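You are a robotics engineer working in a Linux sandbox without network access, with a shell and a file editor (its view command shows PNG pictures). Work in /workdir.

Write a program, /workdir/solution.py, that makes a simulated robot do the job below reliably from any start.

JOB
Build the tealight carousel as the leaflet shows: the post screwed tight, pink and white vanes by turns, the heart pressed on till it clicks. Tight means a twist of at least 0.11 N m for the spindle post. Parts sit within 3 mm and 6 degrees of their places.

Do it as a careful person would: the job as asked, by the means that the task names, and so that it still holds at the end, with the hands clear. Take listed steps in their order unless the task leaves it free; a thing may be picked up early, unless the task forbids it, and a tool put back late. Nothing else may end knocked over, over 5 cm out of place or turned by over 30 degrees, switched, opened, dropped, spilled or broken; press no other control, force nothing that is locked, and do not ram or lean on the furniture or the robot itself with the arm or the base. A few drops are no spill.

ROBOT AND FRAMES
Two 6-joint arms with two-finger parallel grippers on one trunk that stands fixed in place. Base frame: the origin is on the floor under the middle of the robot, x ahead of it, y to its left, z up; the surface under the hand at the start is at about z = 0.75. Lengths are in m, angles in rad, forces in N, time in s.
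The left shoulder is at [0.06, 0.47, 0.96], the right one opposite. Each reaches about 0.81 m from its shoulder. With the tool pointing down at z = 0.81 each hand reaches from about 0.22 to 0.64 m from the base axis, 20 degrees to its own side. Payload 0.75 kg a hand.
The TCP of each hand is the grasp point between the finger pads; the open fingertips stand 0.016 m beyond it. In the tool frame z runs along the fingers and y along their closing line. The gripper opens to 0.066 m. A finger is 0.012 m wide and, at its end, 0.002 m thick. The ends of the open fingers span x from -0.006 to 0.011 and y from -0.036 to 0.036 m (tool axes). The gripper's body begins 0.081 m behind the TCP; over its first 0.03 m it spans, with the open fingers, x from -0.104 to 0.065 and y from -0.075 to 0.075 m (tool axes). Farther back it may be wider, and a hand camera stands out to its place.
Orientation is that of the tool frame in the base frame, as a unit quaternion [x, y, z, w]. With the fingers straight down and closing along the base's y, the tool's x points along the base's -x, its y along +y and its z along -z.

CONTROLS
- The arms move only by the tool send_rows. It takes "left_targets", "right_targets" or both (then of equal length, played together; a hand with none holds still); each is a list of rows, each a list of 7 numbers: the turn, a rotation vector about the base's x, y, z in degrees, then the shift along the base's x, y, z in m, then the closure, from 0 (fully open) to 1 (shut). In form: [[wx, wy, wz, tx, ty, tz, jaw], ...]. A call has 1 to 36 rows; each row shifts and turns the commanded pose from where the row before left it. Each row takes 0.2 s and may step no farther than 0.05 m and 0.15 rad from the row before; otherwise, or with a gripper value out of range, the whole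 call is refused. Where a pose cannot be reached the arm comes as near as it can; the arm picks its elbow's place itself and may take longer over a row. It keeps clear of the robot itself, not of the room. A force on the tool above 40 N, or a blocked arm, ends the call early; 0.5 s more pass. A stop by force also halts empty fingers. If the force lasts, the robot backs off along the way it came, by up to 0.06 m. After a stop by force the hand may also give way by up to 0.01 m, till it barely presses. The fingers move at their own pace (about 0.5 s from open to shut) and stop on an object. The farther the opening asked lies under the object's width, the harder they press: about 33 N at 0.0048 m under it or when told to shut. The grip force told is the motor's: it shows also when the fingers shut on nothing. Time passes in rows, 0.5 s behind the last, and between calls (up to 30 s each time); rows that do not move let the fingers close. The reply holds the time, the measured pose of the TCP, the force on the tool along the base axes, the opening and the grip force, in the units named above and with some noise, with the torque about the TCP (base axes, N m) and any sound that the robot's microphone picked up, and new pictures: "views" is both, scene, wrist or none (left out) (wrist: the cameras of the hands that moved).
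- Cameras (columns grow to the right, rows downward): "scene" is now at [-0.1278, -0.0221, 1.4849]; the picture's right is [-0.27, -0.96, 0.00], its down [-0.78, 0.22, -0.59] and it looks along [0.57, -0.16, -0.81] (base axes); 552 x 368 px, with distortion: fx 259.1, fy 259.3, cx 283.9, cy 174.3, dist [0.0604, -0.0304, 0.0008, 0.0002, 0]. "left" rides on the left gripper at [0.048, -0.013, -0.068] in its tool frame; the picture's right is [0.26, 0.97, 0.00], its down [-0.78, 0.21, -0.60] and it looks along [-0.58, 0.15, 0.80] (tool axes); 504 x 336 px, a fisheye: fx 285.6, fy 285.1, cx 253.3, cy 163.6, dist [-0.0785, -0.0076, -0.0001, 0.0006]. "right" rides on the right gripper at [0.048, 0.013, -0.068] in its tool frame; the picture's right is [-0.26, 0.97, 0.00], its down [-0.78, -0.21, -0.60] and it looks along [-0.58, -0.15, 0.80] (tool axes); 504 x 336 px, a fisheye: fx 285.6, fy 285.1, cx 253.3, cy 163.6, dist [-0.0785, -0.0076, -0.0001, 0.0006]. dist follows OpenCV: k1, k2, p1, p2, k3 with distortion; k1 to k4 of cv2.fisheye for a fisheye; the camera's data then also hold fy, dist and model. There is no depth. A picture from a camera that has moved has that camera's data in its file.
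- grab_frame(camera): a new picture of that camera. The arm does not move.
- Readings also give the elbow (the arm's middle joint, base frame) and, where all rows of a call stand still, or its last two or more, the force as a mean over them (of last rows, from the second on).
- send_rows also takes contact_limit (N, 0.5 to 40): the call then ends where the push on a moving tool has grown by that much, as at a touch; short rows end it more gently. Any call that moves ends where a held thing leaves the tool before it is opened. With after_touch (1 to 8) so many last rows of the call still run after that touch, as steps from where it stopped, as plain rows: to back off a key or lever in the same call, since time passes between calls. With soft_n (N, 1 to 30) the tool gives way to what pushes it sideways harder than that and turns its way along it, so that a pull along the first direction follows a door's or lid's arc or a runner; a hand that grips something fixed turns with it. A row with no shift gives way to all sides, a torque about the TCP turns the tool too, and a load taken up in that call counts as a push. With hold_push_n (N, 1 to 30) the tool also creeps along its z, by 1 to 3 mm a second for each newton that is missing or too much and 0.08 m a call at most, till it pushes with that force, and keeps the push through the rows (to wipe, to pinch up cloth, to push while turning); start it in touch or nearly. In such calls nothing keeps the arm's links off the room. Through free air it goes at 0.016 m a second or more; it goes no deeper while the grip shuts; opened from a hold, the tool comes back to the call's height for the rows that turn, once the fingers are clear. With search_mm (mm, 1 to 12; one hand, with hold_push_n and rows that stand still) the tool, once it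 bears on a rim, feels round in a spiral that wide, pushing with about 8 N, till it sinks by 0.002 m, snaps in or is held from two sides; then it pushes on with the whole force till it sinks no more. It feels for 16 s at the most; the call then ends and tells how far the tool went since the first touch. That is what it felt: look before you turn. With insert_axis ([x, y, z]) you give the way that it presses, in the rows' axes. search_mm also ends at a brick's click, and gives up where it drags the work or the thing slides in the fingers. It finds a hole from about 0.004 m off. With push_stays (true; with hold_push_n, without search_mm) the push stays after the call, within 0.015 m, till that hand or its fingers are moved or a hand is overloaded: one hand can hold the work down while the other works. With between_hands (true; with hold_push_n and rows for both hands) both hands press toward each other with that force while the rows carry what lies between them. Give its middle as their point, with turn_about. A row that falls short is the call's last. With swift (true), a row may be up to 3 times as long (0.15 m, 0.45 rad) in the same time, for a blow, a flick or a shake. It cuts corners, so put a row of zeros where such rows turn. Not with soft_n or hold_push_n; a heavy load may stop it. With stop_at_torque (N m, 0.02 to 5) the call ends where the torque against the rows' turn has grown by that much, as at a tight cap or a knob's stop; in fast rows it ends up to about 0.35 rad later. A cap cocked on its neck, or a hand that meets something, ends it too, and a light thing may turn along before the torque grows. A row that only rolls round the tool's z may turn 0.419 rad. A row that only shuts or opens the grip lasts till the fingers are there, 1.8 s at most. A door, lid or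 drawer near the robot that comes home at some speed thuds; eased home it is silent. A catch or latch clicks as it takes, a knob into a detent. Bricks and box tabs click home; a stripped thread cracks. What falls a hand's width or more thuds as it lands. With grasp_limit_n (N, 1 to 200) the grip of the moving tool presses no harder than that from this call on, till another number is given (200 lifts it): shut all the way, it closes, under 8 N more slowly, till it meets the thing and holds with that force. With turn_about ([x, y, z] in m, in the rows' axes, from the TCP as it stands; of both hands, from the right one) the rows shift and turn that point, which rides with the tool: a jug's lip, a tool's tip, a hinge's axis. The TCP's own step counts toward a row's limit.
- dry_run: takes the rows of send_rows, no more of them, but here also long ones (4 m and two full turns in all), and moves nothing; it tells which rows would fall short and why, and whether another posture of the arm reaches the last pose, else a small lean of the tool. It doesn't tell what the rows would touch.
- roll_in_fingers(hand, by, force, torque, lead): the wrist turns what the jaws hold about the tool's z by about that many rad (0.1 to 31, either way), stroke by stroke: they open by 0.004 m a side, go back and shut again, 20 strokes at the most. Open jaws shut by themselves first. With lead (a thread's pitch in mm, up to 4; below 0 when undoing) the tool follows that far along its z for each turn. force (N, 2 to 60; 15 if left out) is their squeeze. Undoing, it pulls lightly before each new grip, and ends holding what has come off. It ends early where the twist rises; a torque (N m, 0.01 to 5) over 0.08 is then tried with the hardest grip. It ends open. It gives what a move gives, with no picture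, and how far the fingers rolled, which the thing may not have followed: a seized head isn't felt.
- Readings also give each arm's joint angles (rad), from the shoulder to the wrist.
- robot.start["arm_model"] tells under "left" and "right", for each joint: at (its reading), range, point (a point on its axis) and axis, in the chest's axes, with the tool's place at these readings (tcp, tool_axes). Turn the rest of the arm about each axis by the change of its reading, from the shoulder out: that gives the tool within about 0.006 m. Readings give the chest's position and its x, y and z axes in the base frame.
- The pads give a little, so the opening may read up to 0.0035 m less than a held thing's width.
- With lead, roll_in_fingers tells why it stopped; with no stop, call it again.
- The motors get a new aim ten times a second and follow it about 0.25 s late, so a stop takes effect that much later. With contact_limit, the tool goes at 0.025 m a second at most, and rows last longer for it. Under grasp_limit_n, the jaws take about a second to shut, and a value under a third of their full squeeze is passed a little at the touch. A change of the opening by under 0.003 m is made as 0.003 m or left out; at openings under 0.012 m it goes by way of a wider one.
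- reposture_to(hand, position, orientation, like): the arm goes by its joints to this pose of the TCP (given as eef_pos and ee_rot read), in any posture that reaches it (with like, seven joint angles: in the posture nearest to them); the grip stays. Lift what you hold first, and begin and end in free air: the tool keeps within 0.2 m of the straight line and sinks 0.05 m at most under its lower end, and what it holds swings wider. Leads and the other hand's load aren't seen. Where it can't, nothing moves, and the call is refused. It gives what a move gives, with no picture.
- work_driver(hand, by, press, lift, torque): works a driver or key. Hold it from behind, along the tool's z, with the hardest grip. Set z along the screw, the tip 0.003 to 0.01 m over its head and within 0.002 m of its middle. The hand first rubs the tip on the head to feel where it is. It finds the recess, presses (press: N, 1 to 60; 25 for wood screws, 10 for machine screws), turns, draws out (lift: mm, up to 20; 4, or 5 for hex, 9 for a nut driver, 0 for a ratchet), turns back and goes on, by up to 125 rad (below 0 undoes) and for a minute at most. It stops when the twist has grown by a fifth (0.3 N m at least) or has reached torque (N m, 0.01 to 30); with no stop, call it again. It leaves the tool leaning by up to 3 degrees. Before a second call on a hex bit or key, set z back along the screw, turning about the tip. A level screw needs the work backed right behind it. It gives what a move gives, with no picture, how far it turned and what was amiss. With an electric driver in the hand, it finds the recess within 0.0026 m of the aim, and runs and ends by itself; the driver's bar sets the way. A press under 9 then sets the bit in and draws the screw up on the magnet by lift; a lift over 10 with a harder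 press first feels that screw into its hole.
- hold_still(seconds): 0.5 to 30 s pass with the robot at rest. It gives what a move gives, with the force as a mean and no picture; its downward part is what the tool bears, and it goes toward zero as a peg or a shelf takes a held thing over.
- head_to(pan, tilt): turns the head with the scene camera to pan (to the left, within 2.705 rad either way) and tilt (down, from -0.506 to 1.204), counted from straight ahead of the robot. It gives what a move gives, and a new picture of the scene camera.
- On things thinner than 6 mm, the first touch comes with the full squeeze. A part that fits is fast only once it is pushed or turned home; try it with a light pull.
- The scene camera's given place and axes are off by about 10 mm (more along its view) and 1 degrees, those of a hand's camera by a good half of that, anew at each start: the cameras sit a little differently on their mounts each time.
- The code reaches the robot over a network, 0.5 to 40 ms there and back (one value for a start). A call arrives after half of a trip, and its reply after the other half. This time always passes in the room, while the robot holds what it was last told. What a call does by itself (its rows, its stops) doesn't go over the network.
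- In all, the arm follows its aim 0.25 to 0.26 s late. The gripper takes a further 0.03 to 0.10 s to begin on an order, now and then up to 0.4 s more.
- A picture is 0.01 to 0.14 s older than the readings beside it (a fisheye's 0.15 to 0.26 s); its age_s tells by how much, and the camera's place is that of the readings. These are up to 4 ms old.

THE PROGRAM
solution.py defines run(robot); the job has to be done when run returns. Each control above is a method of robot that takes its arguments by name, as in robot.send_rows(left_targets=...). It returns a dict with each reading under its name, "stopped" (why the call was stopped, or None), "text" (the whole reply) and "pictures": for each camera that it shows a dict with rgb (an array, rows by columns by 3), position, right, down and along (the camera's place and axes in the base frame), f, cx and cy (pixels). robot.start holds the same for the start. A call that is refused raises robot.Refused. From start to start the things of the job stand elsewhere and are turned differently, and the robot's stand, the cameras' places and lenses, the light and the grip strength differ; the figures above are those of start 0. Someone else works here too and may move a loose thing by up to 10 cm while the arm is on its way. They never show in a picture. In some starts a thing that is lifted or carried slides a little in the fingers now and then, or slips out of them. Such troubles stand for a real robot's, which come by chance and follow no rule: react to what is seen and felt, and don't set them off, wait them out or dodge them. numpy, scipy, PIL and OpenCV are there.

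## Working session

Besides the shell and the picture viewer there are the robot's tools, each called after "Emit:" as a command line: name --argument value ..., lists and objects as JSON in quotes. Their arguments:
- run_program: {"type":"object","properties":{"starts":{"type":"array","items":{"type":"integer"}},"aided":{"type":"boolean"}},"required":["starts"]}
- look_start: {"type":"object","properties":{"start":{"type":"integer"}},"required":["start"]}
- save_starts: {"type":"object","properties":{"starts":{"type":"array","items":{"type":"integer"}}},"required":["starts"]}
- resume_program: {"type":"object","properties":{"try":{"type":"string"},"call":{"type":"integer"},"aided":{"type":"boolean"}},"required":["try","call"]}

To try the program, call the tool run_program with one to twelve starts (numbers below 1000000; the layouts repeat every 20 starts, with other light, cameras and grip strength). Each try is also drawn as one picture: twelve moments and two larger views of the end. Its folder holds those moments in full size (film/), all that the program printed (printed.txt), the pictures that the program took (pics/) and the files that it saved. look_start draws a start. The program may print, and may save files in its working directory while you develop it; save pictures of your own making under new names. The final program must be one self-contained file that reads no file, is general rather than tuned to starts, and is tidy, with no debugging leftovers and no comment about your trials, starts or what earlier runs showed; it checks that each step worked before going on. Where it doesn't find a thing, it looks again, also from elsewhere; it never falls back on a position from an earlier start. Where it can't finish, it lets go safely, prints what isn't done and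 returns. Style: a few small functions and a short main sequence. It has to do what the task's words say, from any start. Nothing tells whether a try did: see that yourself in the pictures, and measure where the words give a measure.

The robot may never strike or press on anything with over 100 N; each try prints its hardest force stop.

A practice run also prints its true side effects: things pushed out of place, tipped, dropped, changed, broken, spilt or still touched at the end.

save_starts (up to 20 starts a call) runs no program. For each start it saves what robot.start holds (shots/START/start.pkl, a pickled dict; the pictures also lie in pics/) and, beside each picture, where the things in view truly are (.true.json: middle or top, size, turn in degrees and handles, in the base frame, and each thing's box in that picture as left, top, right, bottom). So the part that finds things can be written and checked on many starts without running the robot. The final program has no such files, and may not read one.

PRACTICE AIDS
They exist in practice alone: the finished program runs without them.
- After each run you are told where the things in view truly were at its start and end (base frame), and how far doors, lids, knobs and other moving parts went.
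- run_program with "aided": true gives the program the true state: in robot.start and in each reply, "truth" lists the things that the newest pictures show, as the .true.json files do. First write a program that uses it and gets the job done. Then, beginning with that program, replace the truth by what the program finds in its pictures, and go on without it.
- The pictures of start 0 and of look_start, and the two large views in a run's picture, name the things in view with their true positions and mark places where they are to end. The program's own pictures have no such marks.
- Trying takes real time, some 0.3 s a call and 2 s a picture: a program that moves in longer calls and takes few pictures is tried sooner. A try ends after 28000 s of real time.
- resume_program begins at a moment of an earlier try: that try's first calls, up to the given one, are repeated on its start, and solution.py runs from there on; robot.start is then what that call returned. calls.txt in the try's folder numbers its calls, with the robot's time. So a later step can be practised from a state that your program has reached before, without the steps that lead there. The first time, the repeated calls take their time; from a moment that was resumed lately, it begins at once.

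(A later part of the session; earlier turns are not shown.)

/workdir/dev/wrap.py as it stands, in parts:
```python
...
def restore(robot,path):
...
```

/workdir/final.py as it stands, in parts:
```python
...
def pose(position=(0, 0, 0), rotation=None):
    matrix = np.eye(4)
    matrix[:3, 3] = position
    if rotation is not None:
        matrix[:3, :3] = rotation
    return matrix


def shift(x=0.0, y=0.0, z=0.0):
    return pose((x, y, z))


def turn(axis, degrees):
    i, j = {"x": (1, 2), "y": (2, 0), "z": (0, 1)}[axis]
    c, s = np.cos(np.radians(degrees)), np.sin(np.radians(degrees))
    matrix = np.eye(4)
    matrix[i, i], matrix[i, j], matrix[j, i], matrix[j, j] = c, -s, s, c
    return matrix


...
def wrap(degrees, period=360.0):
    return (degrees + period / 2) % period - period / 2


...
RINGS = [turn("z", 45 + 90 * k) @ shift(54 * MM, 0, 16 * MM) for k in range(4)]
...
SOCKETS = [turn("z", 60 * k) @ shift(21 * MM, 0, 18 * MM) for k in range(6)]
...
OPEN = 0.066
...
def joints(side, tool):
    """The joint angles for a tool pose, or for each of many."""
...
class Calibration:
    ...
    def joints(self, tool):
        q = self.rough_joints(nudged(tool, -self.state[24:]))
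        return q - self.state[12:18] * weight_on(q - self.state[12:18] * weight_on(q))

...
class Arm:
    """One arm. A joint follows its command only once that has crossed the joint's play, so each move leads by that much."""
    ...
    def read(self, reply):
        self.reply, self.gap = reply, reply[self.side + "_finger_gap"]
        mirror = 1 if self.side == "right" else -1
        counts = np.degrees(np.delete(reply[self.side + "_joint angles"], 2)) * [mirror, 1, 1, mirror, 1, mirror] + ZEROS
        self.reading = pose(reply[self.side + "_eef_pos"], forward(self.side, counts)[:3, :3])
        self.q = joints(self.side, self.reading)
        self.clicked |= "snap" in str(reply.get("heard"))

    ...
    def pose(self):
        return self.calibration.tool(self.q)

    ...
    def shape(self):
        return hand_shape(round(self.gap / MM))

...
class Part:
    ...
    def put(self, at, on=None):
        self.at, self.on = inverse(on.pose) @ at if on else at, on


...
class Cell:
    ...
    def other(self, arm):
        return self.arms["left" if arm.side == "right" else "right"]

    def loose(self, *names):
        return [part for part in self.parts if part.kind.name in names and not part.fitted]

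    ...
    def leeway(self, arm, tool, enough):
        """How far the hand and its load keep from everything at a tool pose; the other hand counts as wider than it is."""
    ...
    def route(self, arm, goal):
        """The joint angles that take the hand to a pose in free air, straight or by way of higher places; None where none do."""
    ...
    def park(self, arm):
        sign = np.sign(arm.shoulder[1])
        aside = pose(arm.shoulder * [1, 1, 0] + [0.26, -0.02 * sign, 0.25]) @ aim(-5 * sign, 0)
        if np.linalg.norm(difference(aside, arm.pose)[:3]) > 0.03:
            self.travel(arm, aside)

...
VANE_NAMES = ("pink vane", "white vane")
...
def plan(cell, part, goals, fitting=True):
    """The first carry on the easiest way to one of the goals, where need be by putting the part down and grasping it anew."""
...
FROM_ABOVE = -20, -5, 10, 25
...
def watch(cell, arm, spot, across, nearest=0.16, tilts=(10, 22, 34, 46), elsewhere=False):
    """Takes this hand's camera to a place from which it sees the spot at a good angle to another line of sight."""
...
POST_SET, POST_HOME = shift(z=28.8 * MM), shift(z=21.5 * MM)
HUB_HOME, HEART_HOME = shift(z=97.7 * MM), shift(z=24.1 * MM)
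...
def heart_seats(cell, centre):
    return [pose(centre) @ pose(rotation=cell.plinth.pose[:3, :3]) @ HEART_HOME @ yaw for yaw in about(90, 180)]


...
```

Emit:
run_program --starts '[98,99,100,101,102,103,104,105,106,107,108,109]'

```text
start 98: the program ran to its end; ended at 1751 s after 827 calls; force stops 0; side effects: none; picture: runs/043_start98/film.png
truly, at the start (base frame, m): pink tealight middle [0.289, 0.137, 0.767], turned 178.0 degrees; pink tealight middle [0.347, 0.048, 0.77], turned -91.0 degrees; pink tealight middle [0.366, -0.097, 0.77], turned -129.0 degrees; pink tealight middle [0.287, -0.17, 0.767], turned -12.0 degrees; rotor hub middle [0.329, -0.267, 0.768], turned -5.0 degrees; pink vane middle [0.456, -0.185, 0.78], turned 0.0 degrees; white vane middle [0.483, 0.13, 0.77], turned -159.0 degrees; pink vane middle [0.456, 0.217, 0.78], turned 0.0 degrees; white vane middle [0.456, -0.247, 0.78], turned 0.0 degrees; pink vane middle [0.528, -0.351, 0.766], turned -95.0 degrees; white vane middle [0.433, 0.359, 0.761], turned -40.0 degrees; spindle post middle [0.58, 0.135, 0.828], turned -90.0 degrees; heart finial middle [0.516, -0.126, 0.767], turned 148.0 degrees; carousel kit board middle [0.47, -0.015, 0.764], turned -90.0 degrees; carousel plinth middle [0.49, -0.015, 0.775], turned -90.0 degrees
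truly, at the end (base frame, m): pink tealight middle [0.526, -0.053, 0.786], turned 102.0 degrees; pink tealight middle [0.452, 0.025, 0.786], turned -109.0 degrees; pink tealight middle [0.451, -0.051, 0.786], turned -153.0 degrees; pink tealight middle [0.529, 0.023, 0.786], turned 43.0 degrees; rotor hub middle [0.49, -0.014, 0.887], turned 12.0 degrees; pink vane middle [0.528, -0.057, 0.896], turned -48.0 degrees; white vane middle [0.472, -0.069, 0.895], turned -108.0 degrees; pink vane middle [0.507, 0.04, 0.897], turned 72.0 degrees; white vane middle [0.546, -0.002, 0.897], turned 12.0 degrees; pink vane middle [0.434, -0.026, 0.895], turned -168.0 degrees; white vane middle [0.452, 0.028, 0.896], turned 132.0 degrees; spindle post middle [0.49, -0.014, 0.849], turned -110.0 degrees; heart finial middle [0.49, -0.014, 0.923], turned 90.0 degrees
The carousel is built.

start 99: the program ran to its end; ended at 2162 s after 1048 calls; force stops 0; side effects: none; picture: runs/043_start99/film.png
truly, at the start (base frame, m): pink tealight middle [0.287, 0.187, 0.767], turned -88.0 degrees; pink tealight middle [0.339, 0.092, 0.77], turned -67.0 degrees; pink tealight middle [0.35, -0.01, 0.77], turned -90.0 degrees; pink tealight middle [0.288, -0.027, 0.767], turned -4.0 degrees; rotor hub middle [0.58, -0.115, 0.768], turned -90.0 degrees; pink vane middle [0.444, -0.115, 0.77], turned -26.0 degrees; white vane middle [0.514, 0.189, 0.77], turned -25.0 degrees; pink vane middle [0.456, 0.267, 0.78], turned 0.0 degrees; white vane middle [0.456, -0.197, 0.78], turned 0.0 degrees; pink vane middle [0.395, -0.288, 0.765], turned -98.0 degrees; white vane middle [0.41, 0.368, 0.771], turned -167.0 degrees; spindle post middle [0.58, 0.185, 0.828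], turned -90.0 degrees; heart finial middle [0.316, -0.145, 0.767], turned 18.0 degrees; carousel plinth middle [0.49, 0.035, 0.775], turned -90.0 degrees; carousel kit board middle [0.47, 0.035, 0.764], turned -90.0 degrees; carousel leaflet middle [0.774, 0.108, 0.883], turned -88.0 degrees
truly, at the end (base frame, m): pink tealight middle [0.529, -0.005, 0.786], turned 32.0 degrees; pink tealight middle [0.453, -0.003, 0.786], turned -79.0 degrees; pink tealight middle [0.528, 0.072, 0.786], turned -69.0 degrees; pink tealight middle [0.453, 0.072, 0.786], turned 98.0 degrees; rotor hub middle [0.491, 0.034, 0.887], turned 93.0 degrees; pink vane middle [0.44, 0.06, 0.897], turned 153.0 degrees; white vane middle [0.54, 0.006, 0.896], turned -31.0 degrees; pink vane middle [0.494, -0.023, 0.895], turned -87.0 degrees; white vane middle [0.443, 0.003, 0.896], turned -147.0 degrees; pink vane middle [0.539, 0.065, 0.896], turned 33.0 degrees; white vane middle [0.488, 0.091, 0.897], turned 93.0 degrees; spindle post middle [0.491, 0.034, 0.849], turned -122.0 degrees; heart finial middle [0.491, 0.034, 0.923], turned 90.0 degrees
The carousel is built.

start 100: the program ran to its end; ended at 2349 s after 1117 calls; force stops 0; side effects: none; picture: runs/043_start100/film.png
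truly, at the start (base frame, m): pink tealight middle [0.386, 0.081, 0.77], turned -117.0 degrees; pink tealight middle [0.346, -0.031, 0.77], turned -105.0 degrees; pink tealight middle [0.318, -0.108, 0.77], turned -34.0 degrees; pink tealight middle [0.305, -0.192, 0.77], turned 0.0 degrees; rotor hub middle [0.543, -0.379, 0.768], turned -10.0 degrees; pink vane middle [0.459, -0.179, 0.77], turned -10.0 degrees; white vane middle [0.552, 0.16, 0.77], turned 55.0 degrees; pink vane middle [0.456, 0.167, 0.78], turned 0.0 degrees; white vane middle [0.515, -0.29, 0.77], turned 7.0 degrees; pink vane middle [0.449, -0.438, 0.766], turned -162.0 degrees; white vane middle [0.501, 0.248, 0.77], turned 149.0 degrees; spindle post middle [0.58, 0.085, 0.828], turned -90.0 degrees; heart finial middle [0.378, -0.389, 0.767], turned -99.0 degrees; carousel kit board middle [0.47, -0.065, 0.764], turned -90.0 degrees; carousel plinth middle [0.49, -0.065, 0.775], turned -90.0 degrees
truly, at the end (base frame, m): pink tealight middle [0.53, -0.027, 0.786], turned -176.0 degrees; pink tealight middle [0.453, -0.102, 0.786], turned -123.0 degrees; pink tealight middle [0.455, -0.025, 0.786], turned 2.0 degrees; pink tealight middle [0.529, -0.102, 0.786], turned -74.0 degrees; rotor hub middle [0.492, -0.064, 0.887], turned -105.0 degrees; pink vane middle [0.436, -0.079, 0.895], turned -165.0 degrees; white vane middle [0.451, -0.024, 0.896], turned 135.0 degrees; pink vane middle [0.506, -0.009, 0.897], turned 75.0 degrees; white vane middle [0.546, -0.049, 0.898], turned 17.0 degrees; pink vane middle [0.532, -0.105, 0.896], turned -45.0 degrees; white vane middle [0.477, -0.12, 0.895], turned -105.0 degrees; spindle post middle [0.492, -0.064, 0.849], turned -91.0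 degrees; heart finial middle [0.492, -0.064, 0.923], turned 90.0 degrees
Trouble with a pink vane in the hub: no grasp takes a pink vane to its place
The carousel is built.

start 101: the program ran to its end; ended at 2008 s after 987 calls; force stops 0; side effects: none; picture: runs/043_start101/film.png
truly, at the start (base frame, m): pink tealight middle [0.353, 0.184, 0.77], turned -138.0 degrees; pink tealight middle [0.387, 0.061, 0.77], turned -32.0 degrees; pink tealight middle [0.375, -0.016, 0.77], turned 121.0 degrees; pink tealight middle [0.335, -0.115, 0.766], turned -76.0 degrees; rotor hub middle [0.394, -0.226, 0.768], turned -92.0 degrees; pink vane middle [0.54, -0.14, 0.77], turned 167.0 degrees; white vane middle [0.508, 0.171, 0.77], turned -157.0 degrees; pink vane middle [0.539, 0.346, 0.77], turned 68.0 degrees; white vane middle [0.506, -0.197, 0.78], turned 0.0 degrees; pink vane middle [0.528, -0.288, 0.766], turned -132.0 degrees; white vane middle [0.431, 0.377, 0.77], turned -156.0 degrees; spindle post middle [0.63, 0.185, 0.828], turned -90.0 degrees; heart finial middle [0.665, -0.281, 0.767], turned 36.0 degrees; carousel kit board middle [0.52, 0.035, 0.764], turned -90.0 degrees; carousel plinth middle [0.54, 0.035, 0.775], turned -90.0 degrees
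truly, at the end (base frame, m): pink tealight middle [0.578, 0.074, 0.786], turned -46.0 degrees; pink tealight middle [0.501, -0.003, 0.786], turned -53.0 degrees; pink tealight middle [0.502, 0.073, 0.786], turned 143.0 degrees; pink tealight middle [0.578, -0.003, 0.786], turned 168.0 degrees; rotor hub middle [0.54, 0.035, 0.887], turned 18.0 degrees; pink vane middle [0.582, -0.003, 0.896], turned -42.0 degrees; white vane middle [0.527, -0.021, 0.895], turned -102.0 degrees; pink vane middle [0.552, 0.091, 0.897], turned 78.0 degrees; white vane middle [0.594, 0.052, 0.897], turned 18.0 degrees; pink vane middle [0.485, 0.018, 0.895], turned -162.0 degrees; white vane middle [0.497, 0.073, 0.896], turned 138.0 degrees; spindle post middle [0.54, 0.035, 0.849], turned -149.0 degrees; heart finial middle [0.54, 0.035, 0.923], turned 88.0 degrees
The carousel is built.

start 102: the program ran to its end; ended at 1979 s after 925 calls; force stops 0; side effects: none; picture: runs/043_start102/film.png
truly, at the start (base frame, m): pink tealight middle [0.386, 0.167, 0.77], turned 127.0 degrees; pink tealight middle [0.321, 0.097, 0.77], turned 47.0 degrees; pink tealight middle [0.308, -0.006, 0.77], turned -117.0 degrees; pink tealight middle [0.334, -0.153, 0.77], turned 81.0 degrees; rotor hub middle [0.646, -0.256, 0.767], turned 55.0 degrees; pink vane middle [0.448, -0.106, 0.77], turned 151.0 degrees; white vane middle [0.478, 0.155, 0.77], turned 169.0 degrees; pink vane middle [0.417, 0.296, 0.769], turned -169.0 degrees; white vane middle [0.456, -0.197, 0.78], turned 0.0 degrees; pink vane middle [0.524, -0.292, 0.77], turned -119.0 degrees; white vane middle [0.554, 0.342, 0.77], turned -139.0 degrees; spindle post middle [0.58, 0.185, 0.828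], turned -90.0 degrees; heart finial middle [0.328, -0.07, 0.767], turned -169.0 degrees; carousel plinth middle [0.49, 0.035, 0.775], turned -90.0 degrees; carousel kit board middle [0.47, 0.035, 0.764], turned -90.0 degrees
truly, at the end (base frame, m): pink tealight middle [0.529, 0.073, 0.786], turned -158.0 degrees; pink tealight middle [0.453, 0.073, 0.786], turned 59.0 degrees; pink tealight middle [0.452, -0.002, 0.786], turned -108.0 degrees; rotor hub middle [0.49, 0.035, 0.887], turned -80.0 degrees; pink vane middle [0.436, 0.054, 0.895], turned 160.0 degrees; white vane middle [0.48, 0.092, 0.895], turned 100.0 degrees; pink vane middle [0.5, -0.021, 0.897], turned -80.0 degrees; white vane middle [0.447, -0.002, 0.896], turned -140.0 degrees; pink vane middle [0.533, 0.073, 0.896], turned 40.0 degrees; white vane middle [0.544, 0.016, 0.897], turned -20.0 degrees; spindle post middle [0.49, 0.035, 0.849], turned -113.0 degrees; heart finial middle [0.49, 0.035, 0.923], turned 85.0 degrees
Trouble with a tealight in its ring: the fingers missed the tealight
The carousel is built.

start 103: the program ran to its end; ended at 2186 s after 1054 calls; force stops 0; side effects: none; picture: runs/043_start103/film.png
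truly, at the start (base frame, m): pink tealight middle [0.357, 0.12, 0.77], turned 18.0 degrees; pink tealight middle [0.402, 0.058, 0.77], turned 22.0 degrees; pink tealight middle [0.341, -0.093, 0.768], turned 79.0 degrees; pink tealight middle [0.351, -0.152, 0.77], turned -109.0 degrees; rotor hub middle [0.605, -0.346, 0.768], turned -105.0 degrees; pink vane middle [0.573, -0.143, 0.77], turned -33.0 degrees; white vane middle [0.552, 0.143, 0.77], turned -26.0 degrees; pink vane middle [0.513, 0.235, 0.77], turned -36.0 degrees; white vane middle [0.506, -0.247, 0.78], turned 0.0 degrees; pink vane middle [0.488, -0.367, 0.77], turned -168.0 degrees; white vane middle [0.603, 0.29, 0.77], turned -94.0 degrees; spindle post middle [0.63, 0.135, 0.828], turned -90.0 degrees; heart finial middle [0.428, -0.183, 0.767], turned 176.0 degrees; carousel kit board middle [0.52, -0.015, 0.764], turned -90.0 degrees; carousel plinth middle [0.54, -0.015, 0.775], turned -90.0 degrees
truly, at the end (base frame, m): pink tealight middle [0.577, -0.053, 0.786], turned 40.0 degrees; pink tealight middle [0.501, -0.051, 0.786], turned -5.0 degrees; pink tealight middle [0.502, 0.024, 0.786], turned 142.0 degrees; pink tealight middle [0.579, 0.024, 0.786], turned 108.0 degrees; rotor hub middle [0.54, -0.014, 0.887], turned -25.0 degrees; pink vane middle [0.488, 0.01, 0.895], turned 155.0 degrees; white vane middle [0.535, 0.043, 0.896], turned 95.0 degrees; pink vane middle [0.586, 0.019, 0.897], turned 35.0 degrees; white vane middle [0.591, -0.039, 0.897], turned -26.0 degrees; pink vane middle [0.545, -0.071, 0.896], turned -85.0 degrees; white vane middle [0.493, -0.047, 0.895], turned -145.0 degrees; spindle post middle [0.54, -0.014, 0.849], turned -120.0 degrees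; heart finial middle [0.54, -0.014, 0.923], turned 87.0 degrees
Trouble with a tealight in its ring: the left arm was stopped in row 6 (left hand): the held thing left the tool; the commanded pose is now the measured one
Trouble with the heart pressed on: the right arm was stopped in row 6 (right hand): the held thing left the tool; the commanded pose is now the measured one
The carousel is built.

start 104: the program ran to its end; ended at 1781 s after 815 calls; force stops 0; side effects: none; picture: runs/043_start104/film.png
truly, at the start (base frame, m): pink tealight middle [0.334, 0.235, 0.77], turned -172.0 degrees; pink tealight middle [0.333, 0.152, 0.77], turned -169.0 degrees; pink tealight middle [0.309, 0.037, 0.77], turned 23.0 degrees; pink tealight middle [0.313, -0.032, 0.77], turned -48.0 degrees; rotor hub middle [0.557, -0.218, 0.768], turned -90.0 degrees; pink vane middle [0.493, -0.063, 0.77], turned 37.0 degrees; white vane middle [0.511, 0.235, 0.77], turned -158.0 degrees; pink vane middle [0.459, 0.323, 0.775], turned 164.0 degrees; white vane middle [0.456, -0.147, 0.78], turned 0.0 degrees; pink vane middle [0.375, -0.248, 0.766], turned 55.0 degrees; white vane middle [0.574, 0.337, 0.77], turned -75.0 degrees; spindle post middle [0.58, 0.235, 0.828], turned -90.0 degrees; heart finial middle [0.353, -0.128, 0.767], turned -156.0 degrees; carousel kit board middle [0.47, 0.085, 0.764], turned -90.0 degrees; carousel plinth middle [0.49, 0.085, 0.775], turned -90.0 degrees
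truly, at the end (base frame, m): pink tealight middle [0.528, 0.046, 0.786], turned -114.0 degrees; pink tealight middle [0.452, 0.048, 0.786], turned -175.0 degrees; pink tealight middle [0.453, 0.124, 0.786], turned 62.0 degrees; pink tealight middle [0.53, 0.123, 0.786], turned -11.0 degrees; rotor hub middle [0.49, 0.085, 0.887], turned -95.0 degrees; pink vane middle [0.438, 0.062, 0.895], turned -155.0 degrees; white vane middle [0.485, 0.029, 0.896], turned -95.0 degrees; pink vane middle [0.495, 0.142, 0.896], turned 85.0 degrees; white vane middle [0.444, 0.118, 0.895], turned 145.0 degrees; pink vane middle [0.537, 0.053, 0.897], turned -35.0 degrees; white vane middle [0.542, 0.109, 0.897], turned 25.0 degrees; spindle post middle [0.491, 0.085, 0.849], turned -113.0 degrees; heart finial middle [0.491, 0.085, 0.923], turned 92.0 degrees
The carousel is built.

start 105: the program ran to its end; ended at 1745 s after 827 calls; force stops 0; side effects: none; picture: runs/043_start105/film.png
truly, at the start (base frame, m): pink tealight middle [0.339, 0.154, 0.77], turned 87.0 degrees; pink tealight middle [0.35, 0.08, 0.77], turned -90.0 degrees; pink tealight middle [0.317, 0.015, 0.77], turned -30.0 degrees; pink tealight middle [0.309, -0.126, 0.77], turned -156.0 degrees; rotor hub middle [0.57, -0.294, 0.768], turned -153.0 degrees; pink vane middle [0.537, -0.124, 0.77], turned -5.0 degrees; white vane middle [0.437, 0.179, 0.77], turned 8.0 degrees; pink vane middle [0.456, 0.267, 0.78], turned 0.0 degrees; white vane middle [0.456, -0.197, 0.78], turned 0.0 degrees; pink vane middle [0.375, -0.263, 0.77], turned -112.0 degrees; white vane middle [0.558, 0.322, 0.77], turned -165.0 degrees; spindle post middle [0.58, 0.185, 0.828], turned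 -90.0 degrees; heart finial middle [0.467, -0.107, 0.767], turned -94.0 degrees; carousel plinth middle [0.49, 0.035, 0.775], turned -90.0 degrees; carousel kit board middle [0.47, 0.035, 0.764], turned -90.0 degrees
truly, at the end (base frame, m): pink tealight middle [0.452, 0.074, 0.786], turned 83.0 degrees; pink tealight middle [0.528, 0.074, 0.786], turned -50.0 degrees; pink tealight middle [0.452, -0.002, 0.786], turned 2.0 degrees; pink tealight middle [0.528, -0.002, 0.786], turned -109.0 degrees; rotor hub middle [0.49, 0.036, 0.887], turned 14.0 degrees; pink vane middle [0.434, 0.022, 0.895], turned -166.0 degrees; white vane middle [0.451, 0.077, 0.896], turned 134.0 degrees; pink vane middle [0.506, 0.091, 0.897], turned 74.0 degrees; white vane middle [0.545, 0.049, 0.897], turned 14.0 degrees; pink vane middle [0.529, -0.005, 0.896], turned -46.0 degrees; white vane middle [0.474, -0.019, 0.895], turned -106.0 degrees; spindle post middle [0.49, 0.036, 0.849], turned -99.0 degrees; heart finial middle [0.49, 0.036, 0.923], turned 90.0 degrees
The carousel is built.

start 106: the program ran to its end; ended at 2382 s after 1105 calls; force stops 0; side effects: none; picture: runs/043_start106/film.png
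truly, at the start (base frame, m): pink tealight middle [0.36, 0.165, 0.77], turned -49.0 degrees; pink tealight middle [0.33, 0.075, 0.77], turned 123.0 degrees; pink tealight middle [0.329, 0.008, 0.77], turned 30.0 degrees; pink tealight middle [0.359, -0.069, 0.77], turned 23.0 degrees; rotor hub middle [0.58, -0.301, 0.768], turned -13.0 degrees; pink vane middle [0.47, -0.103, 0.77], turned -172.0 degrees; white vane middle [0.402, 0.233, 0.77], turned 8.0 degrees; pink vane middle [0.551, 0.309, 0.77], turned 85.0 degrees; white vane middle [0.456, -0.197, 0.78], turned 0.0 degrees; pink vane middle [0.481, -0.291, 0.77], turned 86.0 degrees; white vane middle [0.468, 0.36, 0.77], turned -48.0 degrees; spindle post middle [0.58, 0.185, 0.828], turned -90.0 degrees; heart finial middle [0.623, 0.11, 0.767], turned 38.0 degrees; carousel plinth middle [0.49, 0.035, 0.775], turned -90.0 degrees; carousel kit board middle [0.47, 0.035, 0.764], turned -90.0 degrees
truly, at the end (base frame, m): pink tealight middle [0.453, -0.003, 0.786], turned -107.0 degrees; pink tealight middle [0.529, -0.002, 0.786], turned 126.0 degrees; pink tealight middle [0.453, 0.074, 0.786], turned 36.0 degrees; pink tealight middle [0.528, 0.074, 0.786], turned 53.0 degrees; rotor hub middle [0.491, 0.036, 0.887], turned 14.0 degrees; pink vane middle [0.531, -0.005, 0.896], turned -46.0 degrees; white vane middle [0.547, 0.049, 0.895], turned 14.0 degrees; pink vane middle [0.507, 0.09, 0.896], turned 74.0 degrees; white vane middle [0.476, -0.019, 0.896], turned -106.0 degrees; pink vane middle [0.436, 0.022, 0.897], turned -166.0 degrees; white vane middle [0.451, 0.076, 0.896], turned 134.0 degrees; spindle post middle [0.491, 0.036, 0.849], turned -118.0 degrees; heart finial middle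 [0.624, 0.11, 0.767], turned 38.0 degrees
Trouble with the heart pressed on: the left arm finds no free way
Trouble with the heart pressed on: the left arm finds no free way
Trouble with the heart pressed on: the left arm finds no free way
Trouble with the heart pressed on: the left arm finds no free way
Trouble with the heart pressed on: the left arm finds no free way
Trouble with the heart pressed on: the left arm finds no free way
Trouble with the heart pressed on: the left arm finds no free way
Trouble with the heart pressed on: the left arm finds no free way
Not done: the heart pressed on

start 107: the program ran to its end; ended at 2005 s after 978 calls; force stops 0; side effects: none; picture: runs/043_start107/film.png
truly, at the start (base frame, m): pink tealight middle [0.418, 0.132, 0.77], turned -114.0 degrees; pink tealight middle [0.416, 0.004, 0.77], turned -76.0 degrees; pink tealight middle [0.394, -0.097, 0.77], turned 113.0 degrees; pink tealight middle [0.415, -0.176, 0.77], turned -60.0 degrees; rotor hub middle [0.64, -0.189, 0.768], turned -146.0 degrees; pink vane middle [0.506, -0.185, 0.78], turned 0.0 degrees; white vane middle [0.501, 0.108, 0.77], turned -173.0 degrees; pink vane middle [0.506, 0.217, 0.78], turned 0.0 degrees; white vane middle [0.506, -0.247, 0.78], turned 0.0 degrees; pink vane middle [0.546, -0.368, 0.764], turned -114.0 degrees; white vane middle [0.555, 0.342, 0.764], turned 117.0 degrees; spindle post middle [0.63, 0.135, 0.828], turned -90.0 degrees; heart finial middle [0.426, -0.264, 0.767], turned 114.0 degrees; carousel kit board middle [0.52, -0.015, 0.764], turned -90.0 degrees; carousel plinth middle [0.54, -0.015, 0.775], turned -90.0 degrees
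truly, at the end (base frame, m): pink tealight middle [0.577, 0.023, 0.786], turned 178.0 degrees; pink tealight middle [0.501, 0.023, 0.786], turned -64.0 degrees; pink tealight middle [0.502, -0.052, 0.786], turned 59.0 degrees; pink tealight middle [0.578, -0.053, 0.786], turned 28.0 degrees; rotor hub middle [0.54, -0.015, 0.887], turned 73.0 degrees; pink vane middle [0.578, -0.057, 0.896], turned -47.0 degrees; white vane middle [0.523, -0.07, 0.895], turned -107.0 degrees; pink vane middle [0.484, -0.028, 0.895], turned -167.0 degrees; white vane middle [0.595, -0.002, 0.897], turned 13.0 degrees; pink vane middle [0.555, 0.04, 0.897], turned 73.0 degrees; white vane middle [0.5, 0.026, 0.896], turned 133.0 degrees; spindle post middle [0.54, -0.015, 0.849], turned -92.0 degrees; heart finial middle [0.54, -0.015, 0.923], turned 95.0 degrees
Trouble with the post on its stud: the post is not where it should be
The carousel is built.

start 108: the program ran to its end; ended at 2259 s after 1084 calls; force stops 0; side effects: none; picture: runs/043_start108/film.png
truly, at the start (base frame, m): pink tealight middle [0.411, 0.025, 0.77], turned -55.0 degrees; pink tealight middle [0.337, 0.002, 0.767], turned 177.0 degrees; pink tealight middle [0.334, -0.085, 0.766], turned -61.0 degrees; pink tealight middle [0.377, -0.198, 0.77], turned -168.0 degrees; rotor hub middle [0.695, -0.372, 0.767], turned -113.0 degrees; pink vane middle [0.506, -0.235, 0.78], turned 0.0 degrees; white vane middle [0.55, 0.126, 0.77], turned -35.0 degrees; pink vane middle [0.567, 0.192, 0.77], turned -172.0 degrees; white vane middle [0.581, -0.306, 0.766], turned -95.0 degrees; pink vane middle [0.458, -0.389, 0.766], turned -161.0 degrees; white vane middle [0.565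, 0.299, 0.763], turned 32.0 degrees; spindle post middle [0.63, 0.085, 0.828], turned -90.0 degrees; heart finial middle [0.563, -0.187, 0.767], turned 84.0 degrees; carousel kit board middle [0.52, -0.065, 0.764], turned -90.0 degrees; carousel plinth middle [0.54, -0.065, 0.775], turned -90.0 degrees
truly, at the end (base frame, m): pink tealight middle [0.503, -0.025, 0.786], turned -64.0 degrees; pink tealight middle [0.579, -0.102, 0.786], turned 73.0 degrees; pink tealight middle [0.503, -0.101, 0.786], turned -149.0 degrees; pink tealight middle [0.58, -0.026, 0.786], turned -78.0 degrees; rotor hub middle [0.541, -0.064, 0.887], turned 140.0 degrees; pink vane middle [0.487, -0.083, 0.895], turned -160.0 degrees; white vane middle [0.497, -0.027, 0.896], turned 140.0 degrees; pink vane middle [0.551, -0.008, 0.896], turned 80.0 degrees; white vane middle [0.594, -0.045, 0.897], turned 20.0 degrees; pink vane middle [0.584, -0.101, 0.896], turned -40.0 degrees; white vane middle [0.531, -0.12, 0.896], turned -100.0 degrees; spindle post middle [0.541, -0.064, 0.849], turned -110.0 degrees; heart finial middle [0.541, -0.064, 0.923], turned 88.0 degrees
Trouble with a tealight in its ring: the right arm was stopped in row 5 (right hand): the held thing left the tool; the commanded pose is now the measured one
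The carousel is built.

start 109: the program ran to its end; ended at 2190 s after 1021 calls; force stops 0; side effects: none; picture: runs/043_start109/film.png
truly, at the start (base frame, m): pink tealight middle [0.368, 0.193, 0.77], turned -169.0 degrees; pink tealight middle [0.35, 0.13, 0.77], turned -90.0 degrees; pink tealight middle [0.338, 0.013, 0.77], turned 79.0 degrees; pink tealight middle [0.317, -0.067, 0.77], turned -89.0 degrees; rotor hub middle [0.544, -0.065, 0.768], turned -9.0 degrees; pink vane middle [0.456, -0.085, 0.78], turned 0.0 degrees; white vane middle [0.456, 0.255, 0.78], turned 0.0 degrees; pink vane middle [0.455, 0.333, 0.766], turned -43.0 degrees; white vane middle [0.456, -0.147, 0.78], turned 0.0 degrees; pink vane middle [0.404, -0.219, 0.775], turned -34.0 degrees; white vane middle [0.483, 0.48, 0.761], turned -32.0 degrees; spindle post middle [0.58, 0.235, 0.828], turned -90.0 degrees; heart finial middle [0.599, -0.249, 0.767], turned 25.0 degrees; carousel plinth middle [0.49, 0.085, 0.775], turned -90.0 degrees; carousel kit board middle [0.47, 0.085, 0.764], turned -90.0 degrees
truly, at the end (base frame, m): pink tealight middle [0.529, 0.123, 0.786], turned -134.0 degrees; pink tealight middle [0.452, 0.124, 0.786], turned 95.0 degrees; pink tealight middle [0.453, 0.048, 0.786], turned -82.0 degrees; rotor hub middle [0.49, 0.085, 0.887], turned 26.0 degrees; pink vane middle [0.494, 0.142, 0.897], turned 86.0 degrees; white vane middle [0.487, 0.028, 0.896], turned -94.0 degrees; pink vane middle [0.538, 0.053, 0.896], turned -34.0 degrees; white vane middle [0.541, 0.111, 0.897], turned 26.0 degrees; pink vane middle [0.439, 0.06, 0.895], turned -154.0 degrees; white vane middle [0.442, 0.116, 0.896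], turned 147.0 degrees; spindle post middle [0.49, 0.085, 0.849], turned -128.0 degrees; heart finial middle [0.49, 0.085, 0.923], turned 88.0 degrees
Trouble with a tealight in its ring: the tealight is not where it should be
The carousel is built.
```

```bash
cd /workdir; cat dev/t66.py; cat dev/t38.py; ls runs/043_start102/film | tail -4; rm -f v/*.png; python - <<'EOF'
import cv2,numpy as np
ims=[]
for n in (102,109,106):
    im=cv2.imread('/workdir/runs/043_start%d/film.png'%n); print(im.shape); ims.append(im)
h,w=ims[0].shape[:2]
cv2.imwrite('/workdir/v/a.png',np.vstack([cv2.resize(im[int(h*0.56):],None,fx=0.8,fy=0.8,interpolation=cv2.INTER_AREA) for im in ims]))
EOF
```

```text
"""offline: recovery plans for fallen parts"""
exec(open('/workdir/dev/wrap.py').read())
import sys
rng=np.random.default_rng(0); OUT=[]
def note(*a):
    if a[0]=='plan': OUT.append('%s%d'%(a[2][0].upper(),a[4]))
    if a[0]=='clear away': OUT.append('[%s]'%a[1][:2])
    if a[0]=='drag': OUT.append('drag%d'%a[-1]); raise Dragged(a[4]*MM)
class Dragged(Exception): pass
def pick(cell,part,carry): pass
def lay_down(cell,p,at):
    t=angle(at[:3,2],UP); OUT.append('>%d'%t)
    if p.kind.name=='tealight' and t<60: at=grounded(p.shape,pose(at[:3,3]))
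    p.put(at)
for case in sys.argv[1:]:
    name,ck,rest,rr={'post':('post','038_start71/ck_228',lying(90),(110,330)),'up':('tealight','038_start66/ck_41',lying(158),(110,330)),'side':('tealight','038_start66/ck_41',lying(90),(110,330)),
      'edge':('heart','040_start74/ck_155',lying(0,76),(105,250)),'heart':('heart','040_start74/ck_155',lying(94),(98,112)),'vane':('pink vane','038_start70/ck_869',lying(170),(100,115)),
      'ontop':('heart','040_start74/ck_155',lying(94),(40,70))}[case]
    for k in range(14):
        cell=restore(None,'runs/%s.pkl'%ck); part=cell.loose(name)[-1]; cell.parts=[p for p in cell.parts if p is part or p.fitted or p.kind.name!=name]; OUT.clear(); t=time.time()
        while True:
            at=turn('z',rng.uniform(0,360))@shift(rng.uniform(*rr)*MM)@grounded(part.shape,turn('z',rng.uniform(0,360))@rest@pose(-part.shape.middle))
            if case=='ontop': at=shift(z=.033)@at; part.put(at); break
            part.put(at)
            if cell.room_for(part.shape,at,MM,[part])>=0 and -.18<part.middle[0]<.14: break
        start=part.middle*1000; H=POST_HOME@HUB_HOME
        goals={'post':[POST_SET@y for y in about(0,15)],'tealight':[RINGS[k%4]@y for y in about(0,20)],'heart':heart_seats(cell,H[:3,3]),'pink vane':vane_seats(cell,H[:3,3])}[name]
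        for again in range(5):
            try: prepare(cell,name,goals); break
            except Trouble: OUT.append('FAIL'); break
            except Dragged as d: at=pose(d.args[0])@part.pose; part.put(grounded(part.shape,at) if np.linalg.norm(place(at,part.shape.middle)[:2])>.095 else at)
        print(case,start[:2].round(),' '.join(OUT),'%.0fs'%(time.time()-t),flush=True)
"""offline: whole plan incl. make_room on the detected layouts"""
exec(open('/workdir/dev/t27.py').read().split("def do(")[0])
OUT=[]
def note(*a): pass
def pick(cell,part,carry):
    st=max(strain(carry.arm.calibration.rough_joints(np.array([part.pose@carry.roll@carry.grasp.tool,carry.to@carry.grasp.tool]))))
    OUT.append(carry.arm.side[0].upper()+'t'*int(carry.gap<carry.grasp.width+.008 and carry.gap<OPEN)+'!'*int(st>2))
def lay_down(cell,p,at):
    at=max([at@rolled(-r) for r in p.kind.rolls],key=lambda a:max(a[2,:3]@r[2,:3] for r in p.kind.rests))
    if 'vane' in p.kind.name and abs(heading(at[2,[2,1]])+100)<3: at=grounded(p.shape,pose(at[:3,3])@turn('z',heading(at[:3,0]))@lying(-74,-6))
    OUT.append('>'+('%d'%heading(at[2,[2,1]]) if 'vane' in p.kind.name else '')); p.put(at)
_ca=free_up
def free_up(cell,p):
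    OUT.append('[%s@%d,%d:'%(p.kind.name[0],*p.middle[:2]*1000)); r=_ca(cell,p); OUT.append(']'); return r
def note(*a):
    if a[0]=='clear away': OUT.append(a[1][:2])
def do(cell,name,goals,final=None):
    OUT.append(' '+name[0])
    try: p,c=prepare(cell,name,goals); pick(cell,p,c); p.put(final if final is not None else c.to)
    except Trouble: OUT.append('FAIL'); p=cell.loose(name)[0]; p.put(goals[0])
    p.fitted=True
for n in map(int,sys.argv[1:]):
    cell=fake(n); t0=time.time(); OUT.clear()
    cell.plinth=Part(KINDS['plinth'],np.eye(4)); cell.parts=[cell.plinth]+cell.parts
    for k in range(4): do(cell,'tealight',[r@y for r in vacant(cell.plinth,RINGS,cell.fitted('tealight')) for y in about(0,20)])
    OUT.append(' '); make_room(cell); do(cell,'post',[POST_SET@y for y in about(0,15)],POST_HOME)
    H=POST_HOME@HUB_HOME; do(cell,'hub',[H@y for y in about(30,60)],H)
    for k,name in zip((0,2,4,1,3,5),sorted(VANE_NAMES*3)): do(cell,name,vane_seats(cell,H[:3,3]),H@SOCKETS[k])
    do(cell,'heart',heart_seats(cell,H[:3,3]))
    print(n,''.join(OUT),'%.0fs'%(time.time()-t0),flush=True)
08_1059s.png
09_1313s.png
10_1619s.png
11_1979s.png
(1000, 1280, 3)
(1000, 1280, 3)
(1000, 1280, 3)
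```

View /workdir/v/a.png

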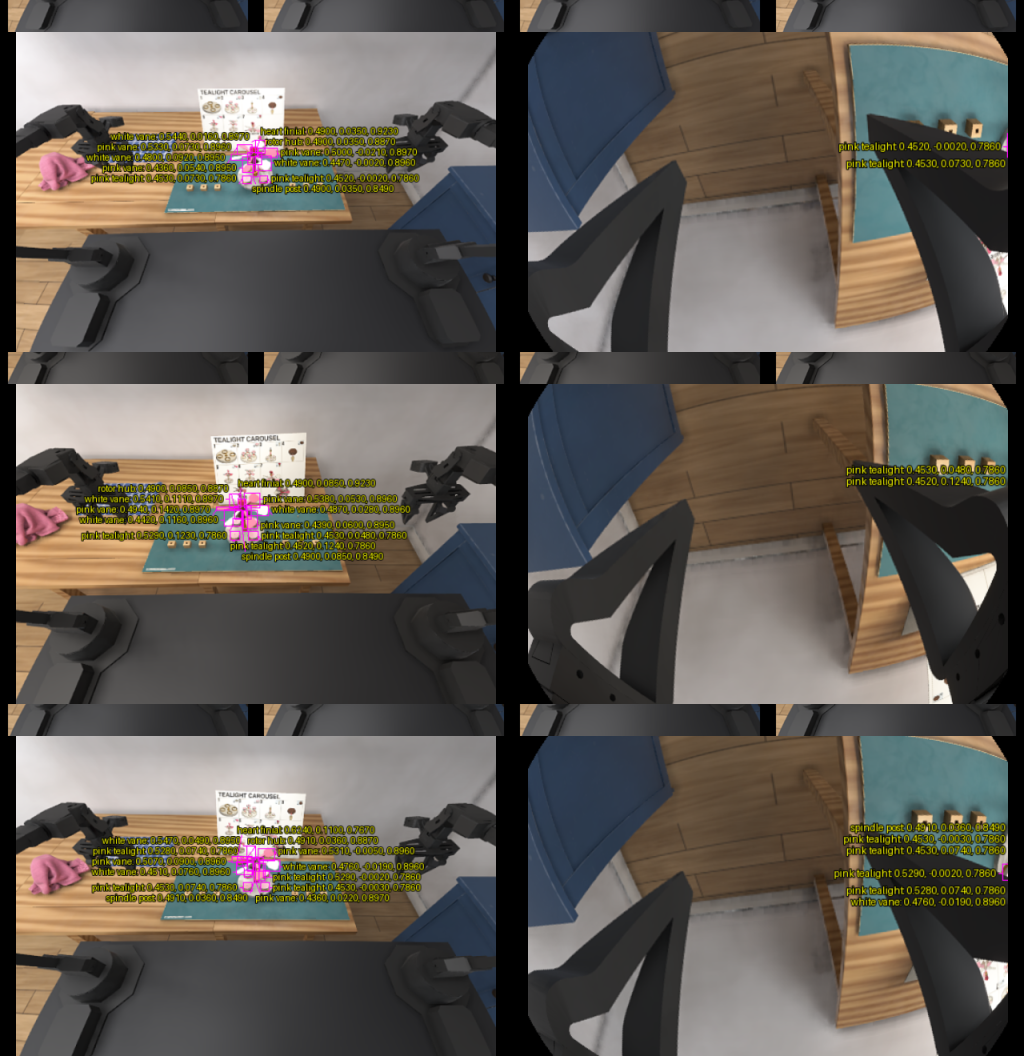

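```bash
cd /workdir; rm -f v/*.png; python - <<'EOF'
import cv2,numpy as np,glob
rows=[]
for n in (102,109):
    F=sorted(glob.glob('/workdir/runs/043_start%d/pics/*t.png'%n),key=lambda f:int(f.split('/')[-1].split('_')[0]))
    print(len(F),F[-2:])
    rows.append(np.hstack([cv2.imread(F[k])[::-1,::-1] for k in (-1,-2,-9)]))
cv2.imwrite('/workdir/v/a.png',cv2.resize(np.vstack(rows),None,fx=.85,fy=.85))
EOF
sed -n 1,30p dev/t27.py | cut -c1-220
```

```text
239 ['/workdir/runs/043_start102/pics/987_left.png', '/workdir/runs/043_start102/pics/987_right.png']
252 ['/workdir/runs/043_start109/pics/1082_left.png', '/workdir/runs/043_start109/pics/1082_right.png']
exec(open('/workdir/dev/replay.py').read())
import sys
def fake(n):
    fn=f'/workdir/d4/cell{n}.pkl'
    if not os.path.exists(fn):
        cell=replay(survey_path(n))[0]; pickle.dump({h:(a.calibration.state,a.calibration.root,a.calibration.mount,a.reply) for h,a in cell.arms.items()},open(fn,'wb'))
    D=pickle.load(open(fn,'rb')); cell=Cell.__new__(Cell); cell.arms={}
    for h in SHOULDERS:
        a=Arm.__new__(Arm); a.side=h; a.clicked=False; a.mishaps=[]; a.read(D[h][3]); a.calibration=Calibration(h,np.eye(4),D[h][2]); a.calibration.state,a.calibration.root=D[h][:2]; a.shoulder=a.calibration.root[:3,3]; 
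    cell.parts=[Part(KINDS[k],a) for k,a in pickle.load(open(f'/workdir/d4/parts{n}.pkl','rb'))]
    return cell
def do(cell,p,goals):
    s=''
    for k in range(5):
        try: c=plan(cell,p,goals)
        except Trouble: p.done=True; u=p.pose[2]; p.put(goals[0]); return s+'FAIL(%d)'%np.degrees(np.arctan2(u[1],u[2]))
        s+=c.arm.side[0].upper()+('' if c.final else '>'); st=max(strain(c.arm.calibration.rough_joints(np.array([p.pose@c.grasp.tool,c.to@c.grasp.tool])))); p.put(c.to)
        if st>2: s+='!'
        if c.final: p.done=True; return s
if __name__=='__main__':
  for n in map(int,sys.argv[1:]):
    cell=fake(n); t0=time.time(); out=[]; K=lambda k:[p for p in cell.parts if p.kind.name==k]
    free=list(RINGS)
    for p in K('tealight'):
        out.append(do(cell,p,[r@y for r in free for y in about(0,20)])); free=[r for r in free if np.linalg.norm(r[:3,3]-p.pose[:3,3])>.01]
    out.append('post '+do(cell,K('post')[0],[shift(z=.0203)@y for y in about(0,15)]))
    hub=K('hub')[0]; out.append('hub '+do(cell,hub,[shift(z=.1157)@y for y in about(0,10)]))
    free=list(range(6))
    for name in ('pink vane','white vane'):
        for p in K(name):
```

View /workdir/v/a.png

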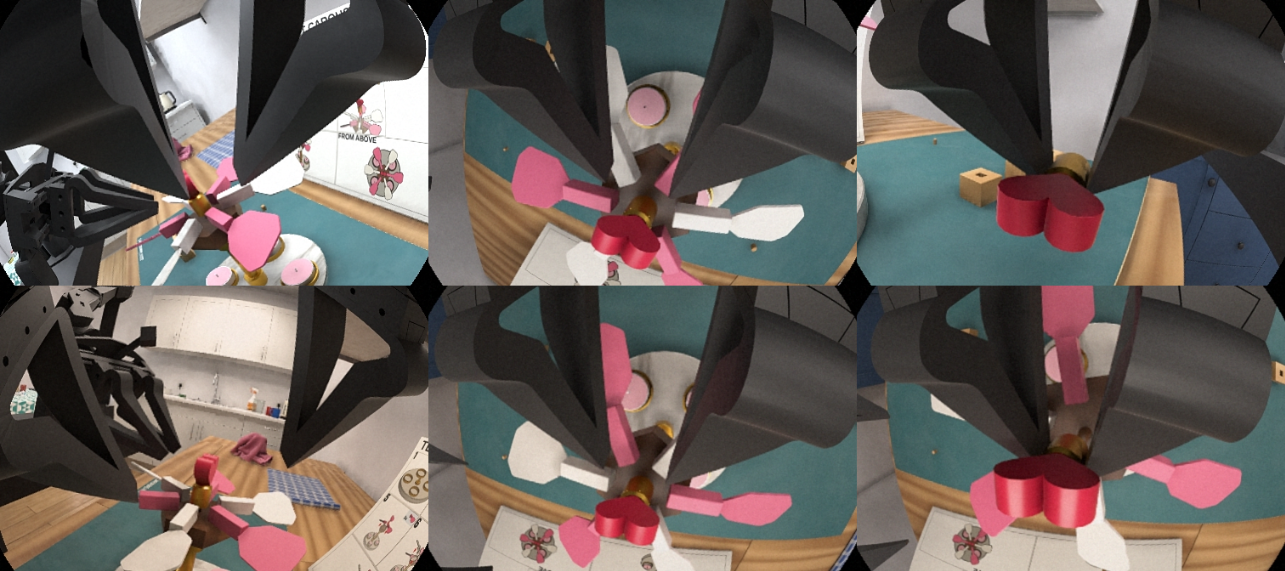

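```bash
cd /workdir; export OMP_NUM_THREADS=1; rm -f v/*.png; python - <<'EOF'
import cv2,numpy as np,glob
F=sorted(glob.glob('/workdir/runs/043_start109/pics/*t.png'),key=lambda f:int(f.split('/')[-1].split('_')[0]))
cv2.imwrite('/workdir/v/a.png',cv2.resize(np.hstack([cv2.imread(F[k])[::-1,::-1] for k in (-17,-18,-40,-41)]),None,fx=.65,fy=.65))
EOF
grep -n "def restore" -A28 dev/wrap.py | cut -c1-200; ls runs/04[02]*/ck_*.pkl runs/03[458]*/ck_*.pkl | wc -l; grep -l "" runs/03[458]_start{46,66,26,6}/log.txt 2>/dev/null; grep -a "CHECKPOINT" runs/035_start*6/log.txt | tail -5
```

```text
37:def restore(robot,path):
38-    n,board,A,P=pickle.load(open(path,'rb')); cell=Cell.__new__(Cell); cell.robot=Rec(robot,n) if robot else None; cell.base=inverse(board); cell.arms={}
39-    for h,(a,c) in A.items():
40-        arm=cell.arms[h]=Arm.__new__(Arm); arm.__dict__.update(a); arm.robot=cell.robot; arm.reply=robot and robot.start
41-        arm.clicked=False; arm.mishaps=getattr(arm,'mishaps',[])
42-        if not hasattr(arm,'stray'): arm.stray=np.zeros(6); arm.unsure=np.pad(arm.unsure,((0,0),(0,1),(0,1)))
43-        arm.calibration=Calibration.__new__(Calibration); arm.calibration.__dict__.update(c)
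44-    cell.parts=[]
45-    cell.parts=[Part(KINDS[x[0]],x[1]) for x in P]; cell.plinth=cell.parts[0]
46-    for p,(k,at,h,f,g) in zip(cell.parts,P): p.on=cell.parts[h] if isinstance(h,int) else cell.arms.get(h); p.fitted=f; p.grasp=g and Grasp(*g)
47-    return cell
48-def truth(cell,name,reply=None):
49-    """true poses (board frame needs plinth centre) of things of that name in the last reply"""
50-    return [(t['centre'],t['yaw'],t['tilt']) for t in (reply or ROBOT.last).get('truth',[]) if name in t['name']]
51-def named(cell,name): return [p for p in cell.parts if p.kind.name==name]
52-def said(arm): return [l for l in arm.reply['text'].split('\n') if not l.startswith(('left_','right_','left joints','right joints','chest','head','time'))]
53-_hs=hand_shape
54-def hand_shape(g): s=_hs(g); s.gapmm=g; return s
55-_vi=View.__init__
56-def _vi2(self,picture,*a): _vi(self,picture,*a); self.key=(np.round(picture['position'],4).tolist(),int(picture['rgb'].sum()))
57-View.__init__=_vi2
58-def load_fit(d,k):
59-    V,name,prior,found,others=pickle.load(open(d+'/fits/%03d.pkl'%k,'rb')); out=[]; J={f:json.load(open(f)) for f in glob.glob(d+'/pics/*t.json')}
60-    for key,at,hands in V:
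61-        for f,j in J.items():
62-            if np.allclose(j['position'],key[0],atol=2e-4):
63-                rgb=cv2.imread(f[:-4]+'png')[...,::-1].copy()
64-                if int(rgb.sum())==key[1]: out.append(View(dict(j,rgb=rgb),at,[(hand_shape(g),a) for g,a in hands])); break
65-    return out,KINDS[name],prior,found,[(BOARD,np.eye(4))]+[(KINDS[n].shape,a) for n,a in others]
1495
runs/038_start66/log.txt
[929 2009s 2856r] CHECKPOINT aligned
[936 2019s 2874r] CHECKPOINT white vane
[963 2069s 2931r] CHECKPOINT laid
[985 2108s 2987r] CHECKPOINT aligned
[996 2123s 3018r] CHECKPOINT heart
```

View /workdir/v/a.png

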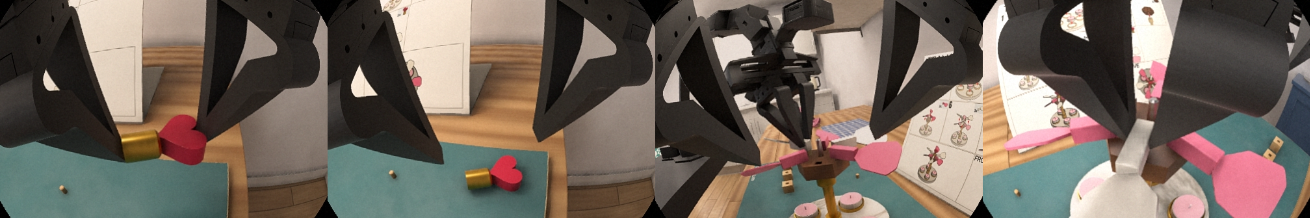

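```bash
cd /workdir; export OMP_NUM_THREADS=1; rm -f v/*.png; python - <<'EOF'
import cv2,numpy as np,glob
F=sorted(glob.glob('/workdir/runs/043_start109/pics/*t.png'),key=lambda f:int(f.split('/')[-1].split('_')[0]))
G=[f for f in F if 330<int(f.split('/')[-1].split('_')[0])<560]; print(len(G))
cv2.imwrite('/workdir/v/a.png',cv2.resize(np.hstack([cv2.imread(G[k])[::-1,::-1] for k in (3,8,-6,-3)]),None,fx=.65,fy=.65))
EOF
cat > dev/t70.py <<'EOF'
"""offline: routes to a last part under the finished rotor"""
exec(open('/workdir/dev/wrap.py').read())
note=lambda *a:0
def finished(ck='038_start66/ck_41',yaw=14):
    cell=restore(None,'runs/%s.pkl'%ck); H=POST_HOME@HUB_HOME@turn('z',yaw)
    for p,r in zip(cell.loose('tealight'),RINGS): p.put(r); p.fitted=True
    for name,at in (('post',POST_HOME),('hub',H)): p=cell.loose(name)[0]; p.put(at); p.fitted=True
    for p,s in zip(cell.loose(*VANE_NAMES),SOCKETS): p.put(H@s); p.fitted=True
    def swing(self,path,free=True,rest=True): self.q=path[-1]; PATHS.append(len(path))
    Arm.swing=swing
    def grip(self,gap,force=0): self.gap=gap
    Arm.grip=grip
    return cell,H
PATHS=[]
if __name__=='__main__':
    cell,H=finished(); part=cell.loose('heart')[0]; print(part.middle*1000)
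    carry=plan(cell,part,heart_seats(cell,H[:3,3])); arm=carry.arm; print(arm.side,[g is carry.grasp for g in part.kind.grasps].index(True),carry.gap,carry.final)
    hold=carry.roll@carry.grasp.tool; cell.park(cell.other(arm)); arm.grip(OPEN)
    watch(cell, arm, part.middle, (part.pose @ hold)[:3, :3] @ [-0.42, 0, 0.9], tilts=FROM_ABOVE); print('watch',arm.q.round(),arm.pose[:3,3]*1000)
    arm.grip(max(carry.gap,.04)); goal=part.pose@hold@shift(z=-.05); print('goal',arm.calibration.joints(goal).round(),goal[:3,3]*1000,goal[:3,2],cell.leeway(arm,goal,.02))
    print(cell.route(arm,goal))
    for h in (.02,.04,.09,.16,.24):
        for name,t in (('up',shift(z=h)@goal),('back',goal@shift(z=-h))): print(h,name,arm.calibration.joints(t).round(),round(cell.leeway(arm,t,.02)*1000,1))
EOF
python dev/t70.py
```

```text
31
[134.334  75.35    6.934]
left 48 0.0268 False
watch [-25.  63.  44. -20.  53.  73.] [118.863 121.808  69.513]
goal [-23.  54.  76. -79.  21.  94.] [ 97.97  121.549  52.192] [ 0.459 -0.586 -0.668] 0.015356601155594576
[array([-23.417,  54.443,  75.747, -78.914,  20.992,  93.597])]
0.02 up [-23.  52.  76. -73.  22.  87.] 4.8
0.02 back [-23.  51.  80. -80.  22.  95.] 16.0
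0.04 up [-23.  50.  76. -68.  23.  81.] 9.9
0.04 back [-22.  47.  84. -80.  22.  96.] 20.0
0.09 up [-23.  45.  74. -55.  26.  68.] 20.0
0.09 back [-19.  39.  92. -78.  24.  96.] 20.0
0.16 up [-23.  39.  69. -42.  33.  52.] 20.0
0.16 back [-15.  27. 100. -72.  28.  92.] 20.0
0.24 up [-23.  36.  59. -32.  45.  40.] 20.0
0.24 back [ -9.  14. 107. -62.  36.  85.] 20.0
```

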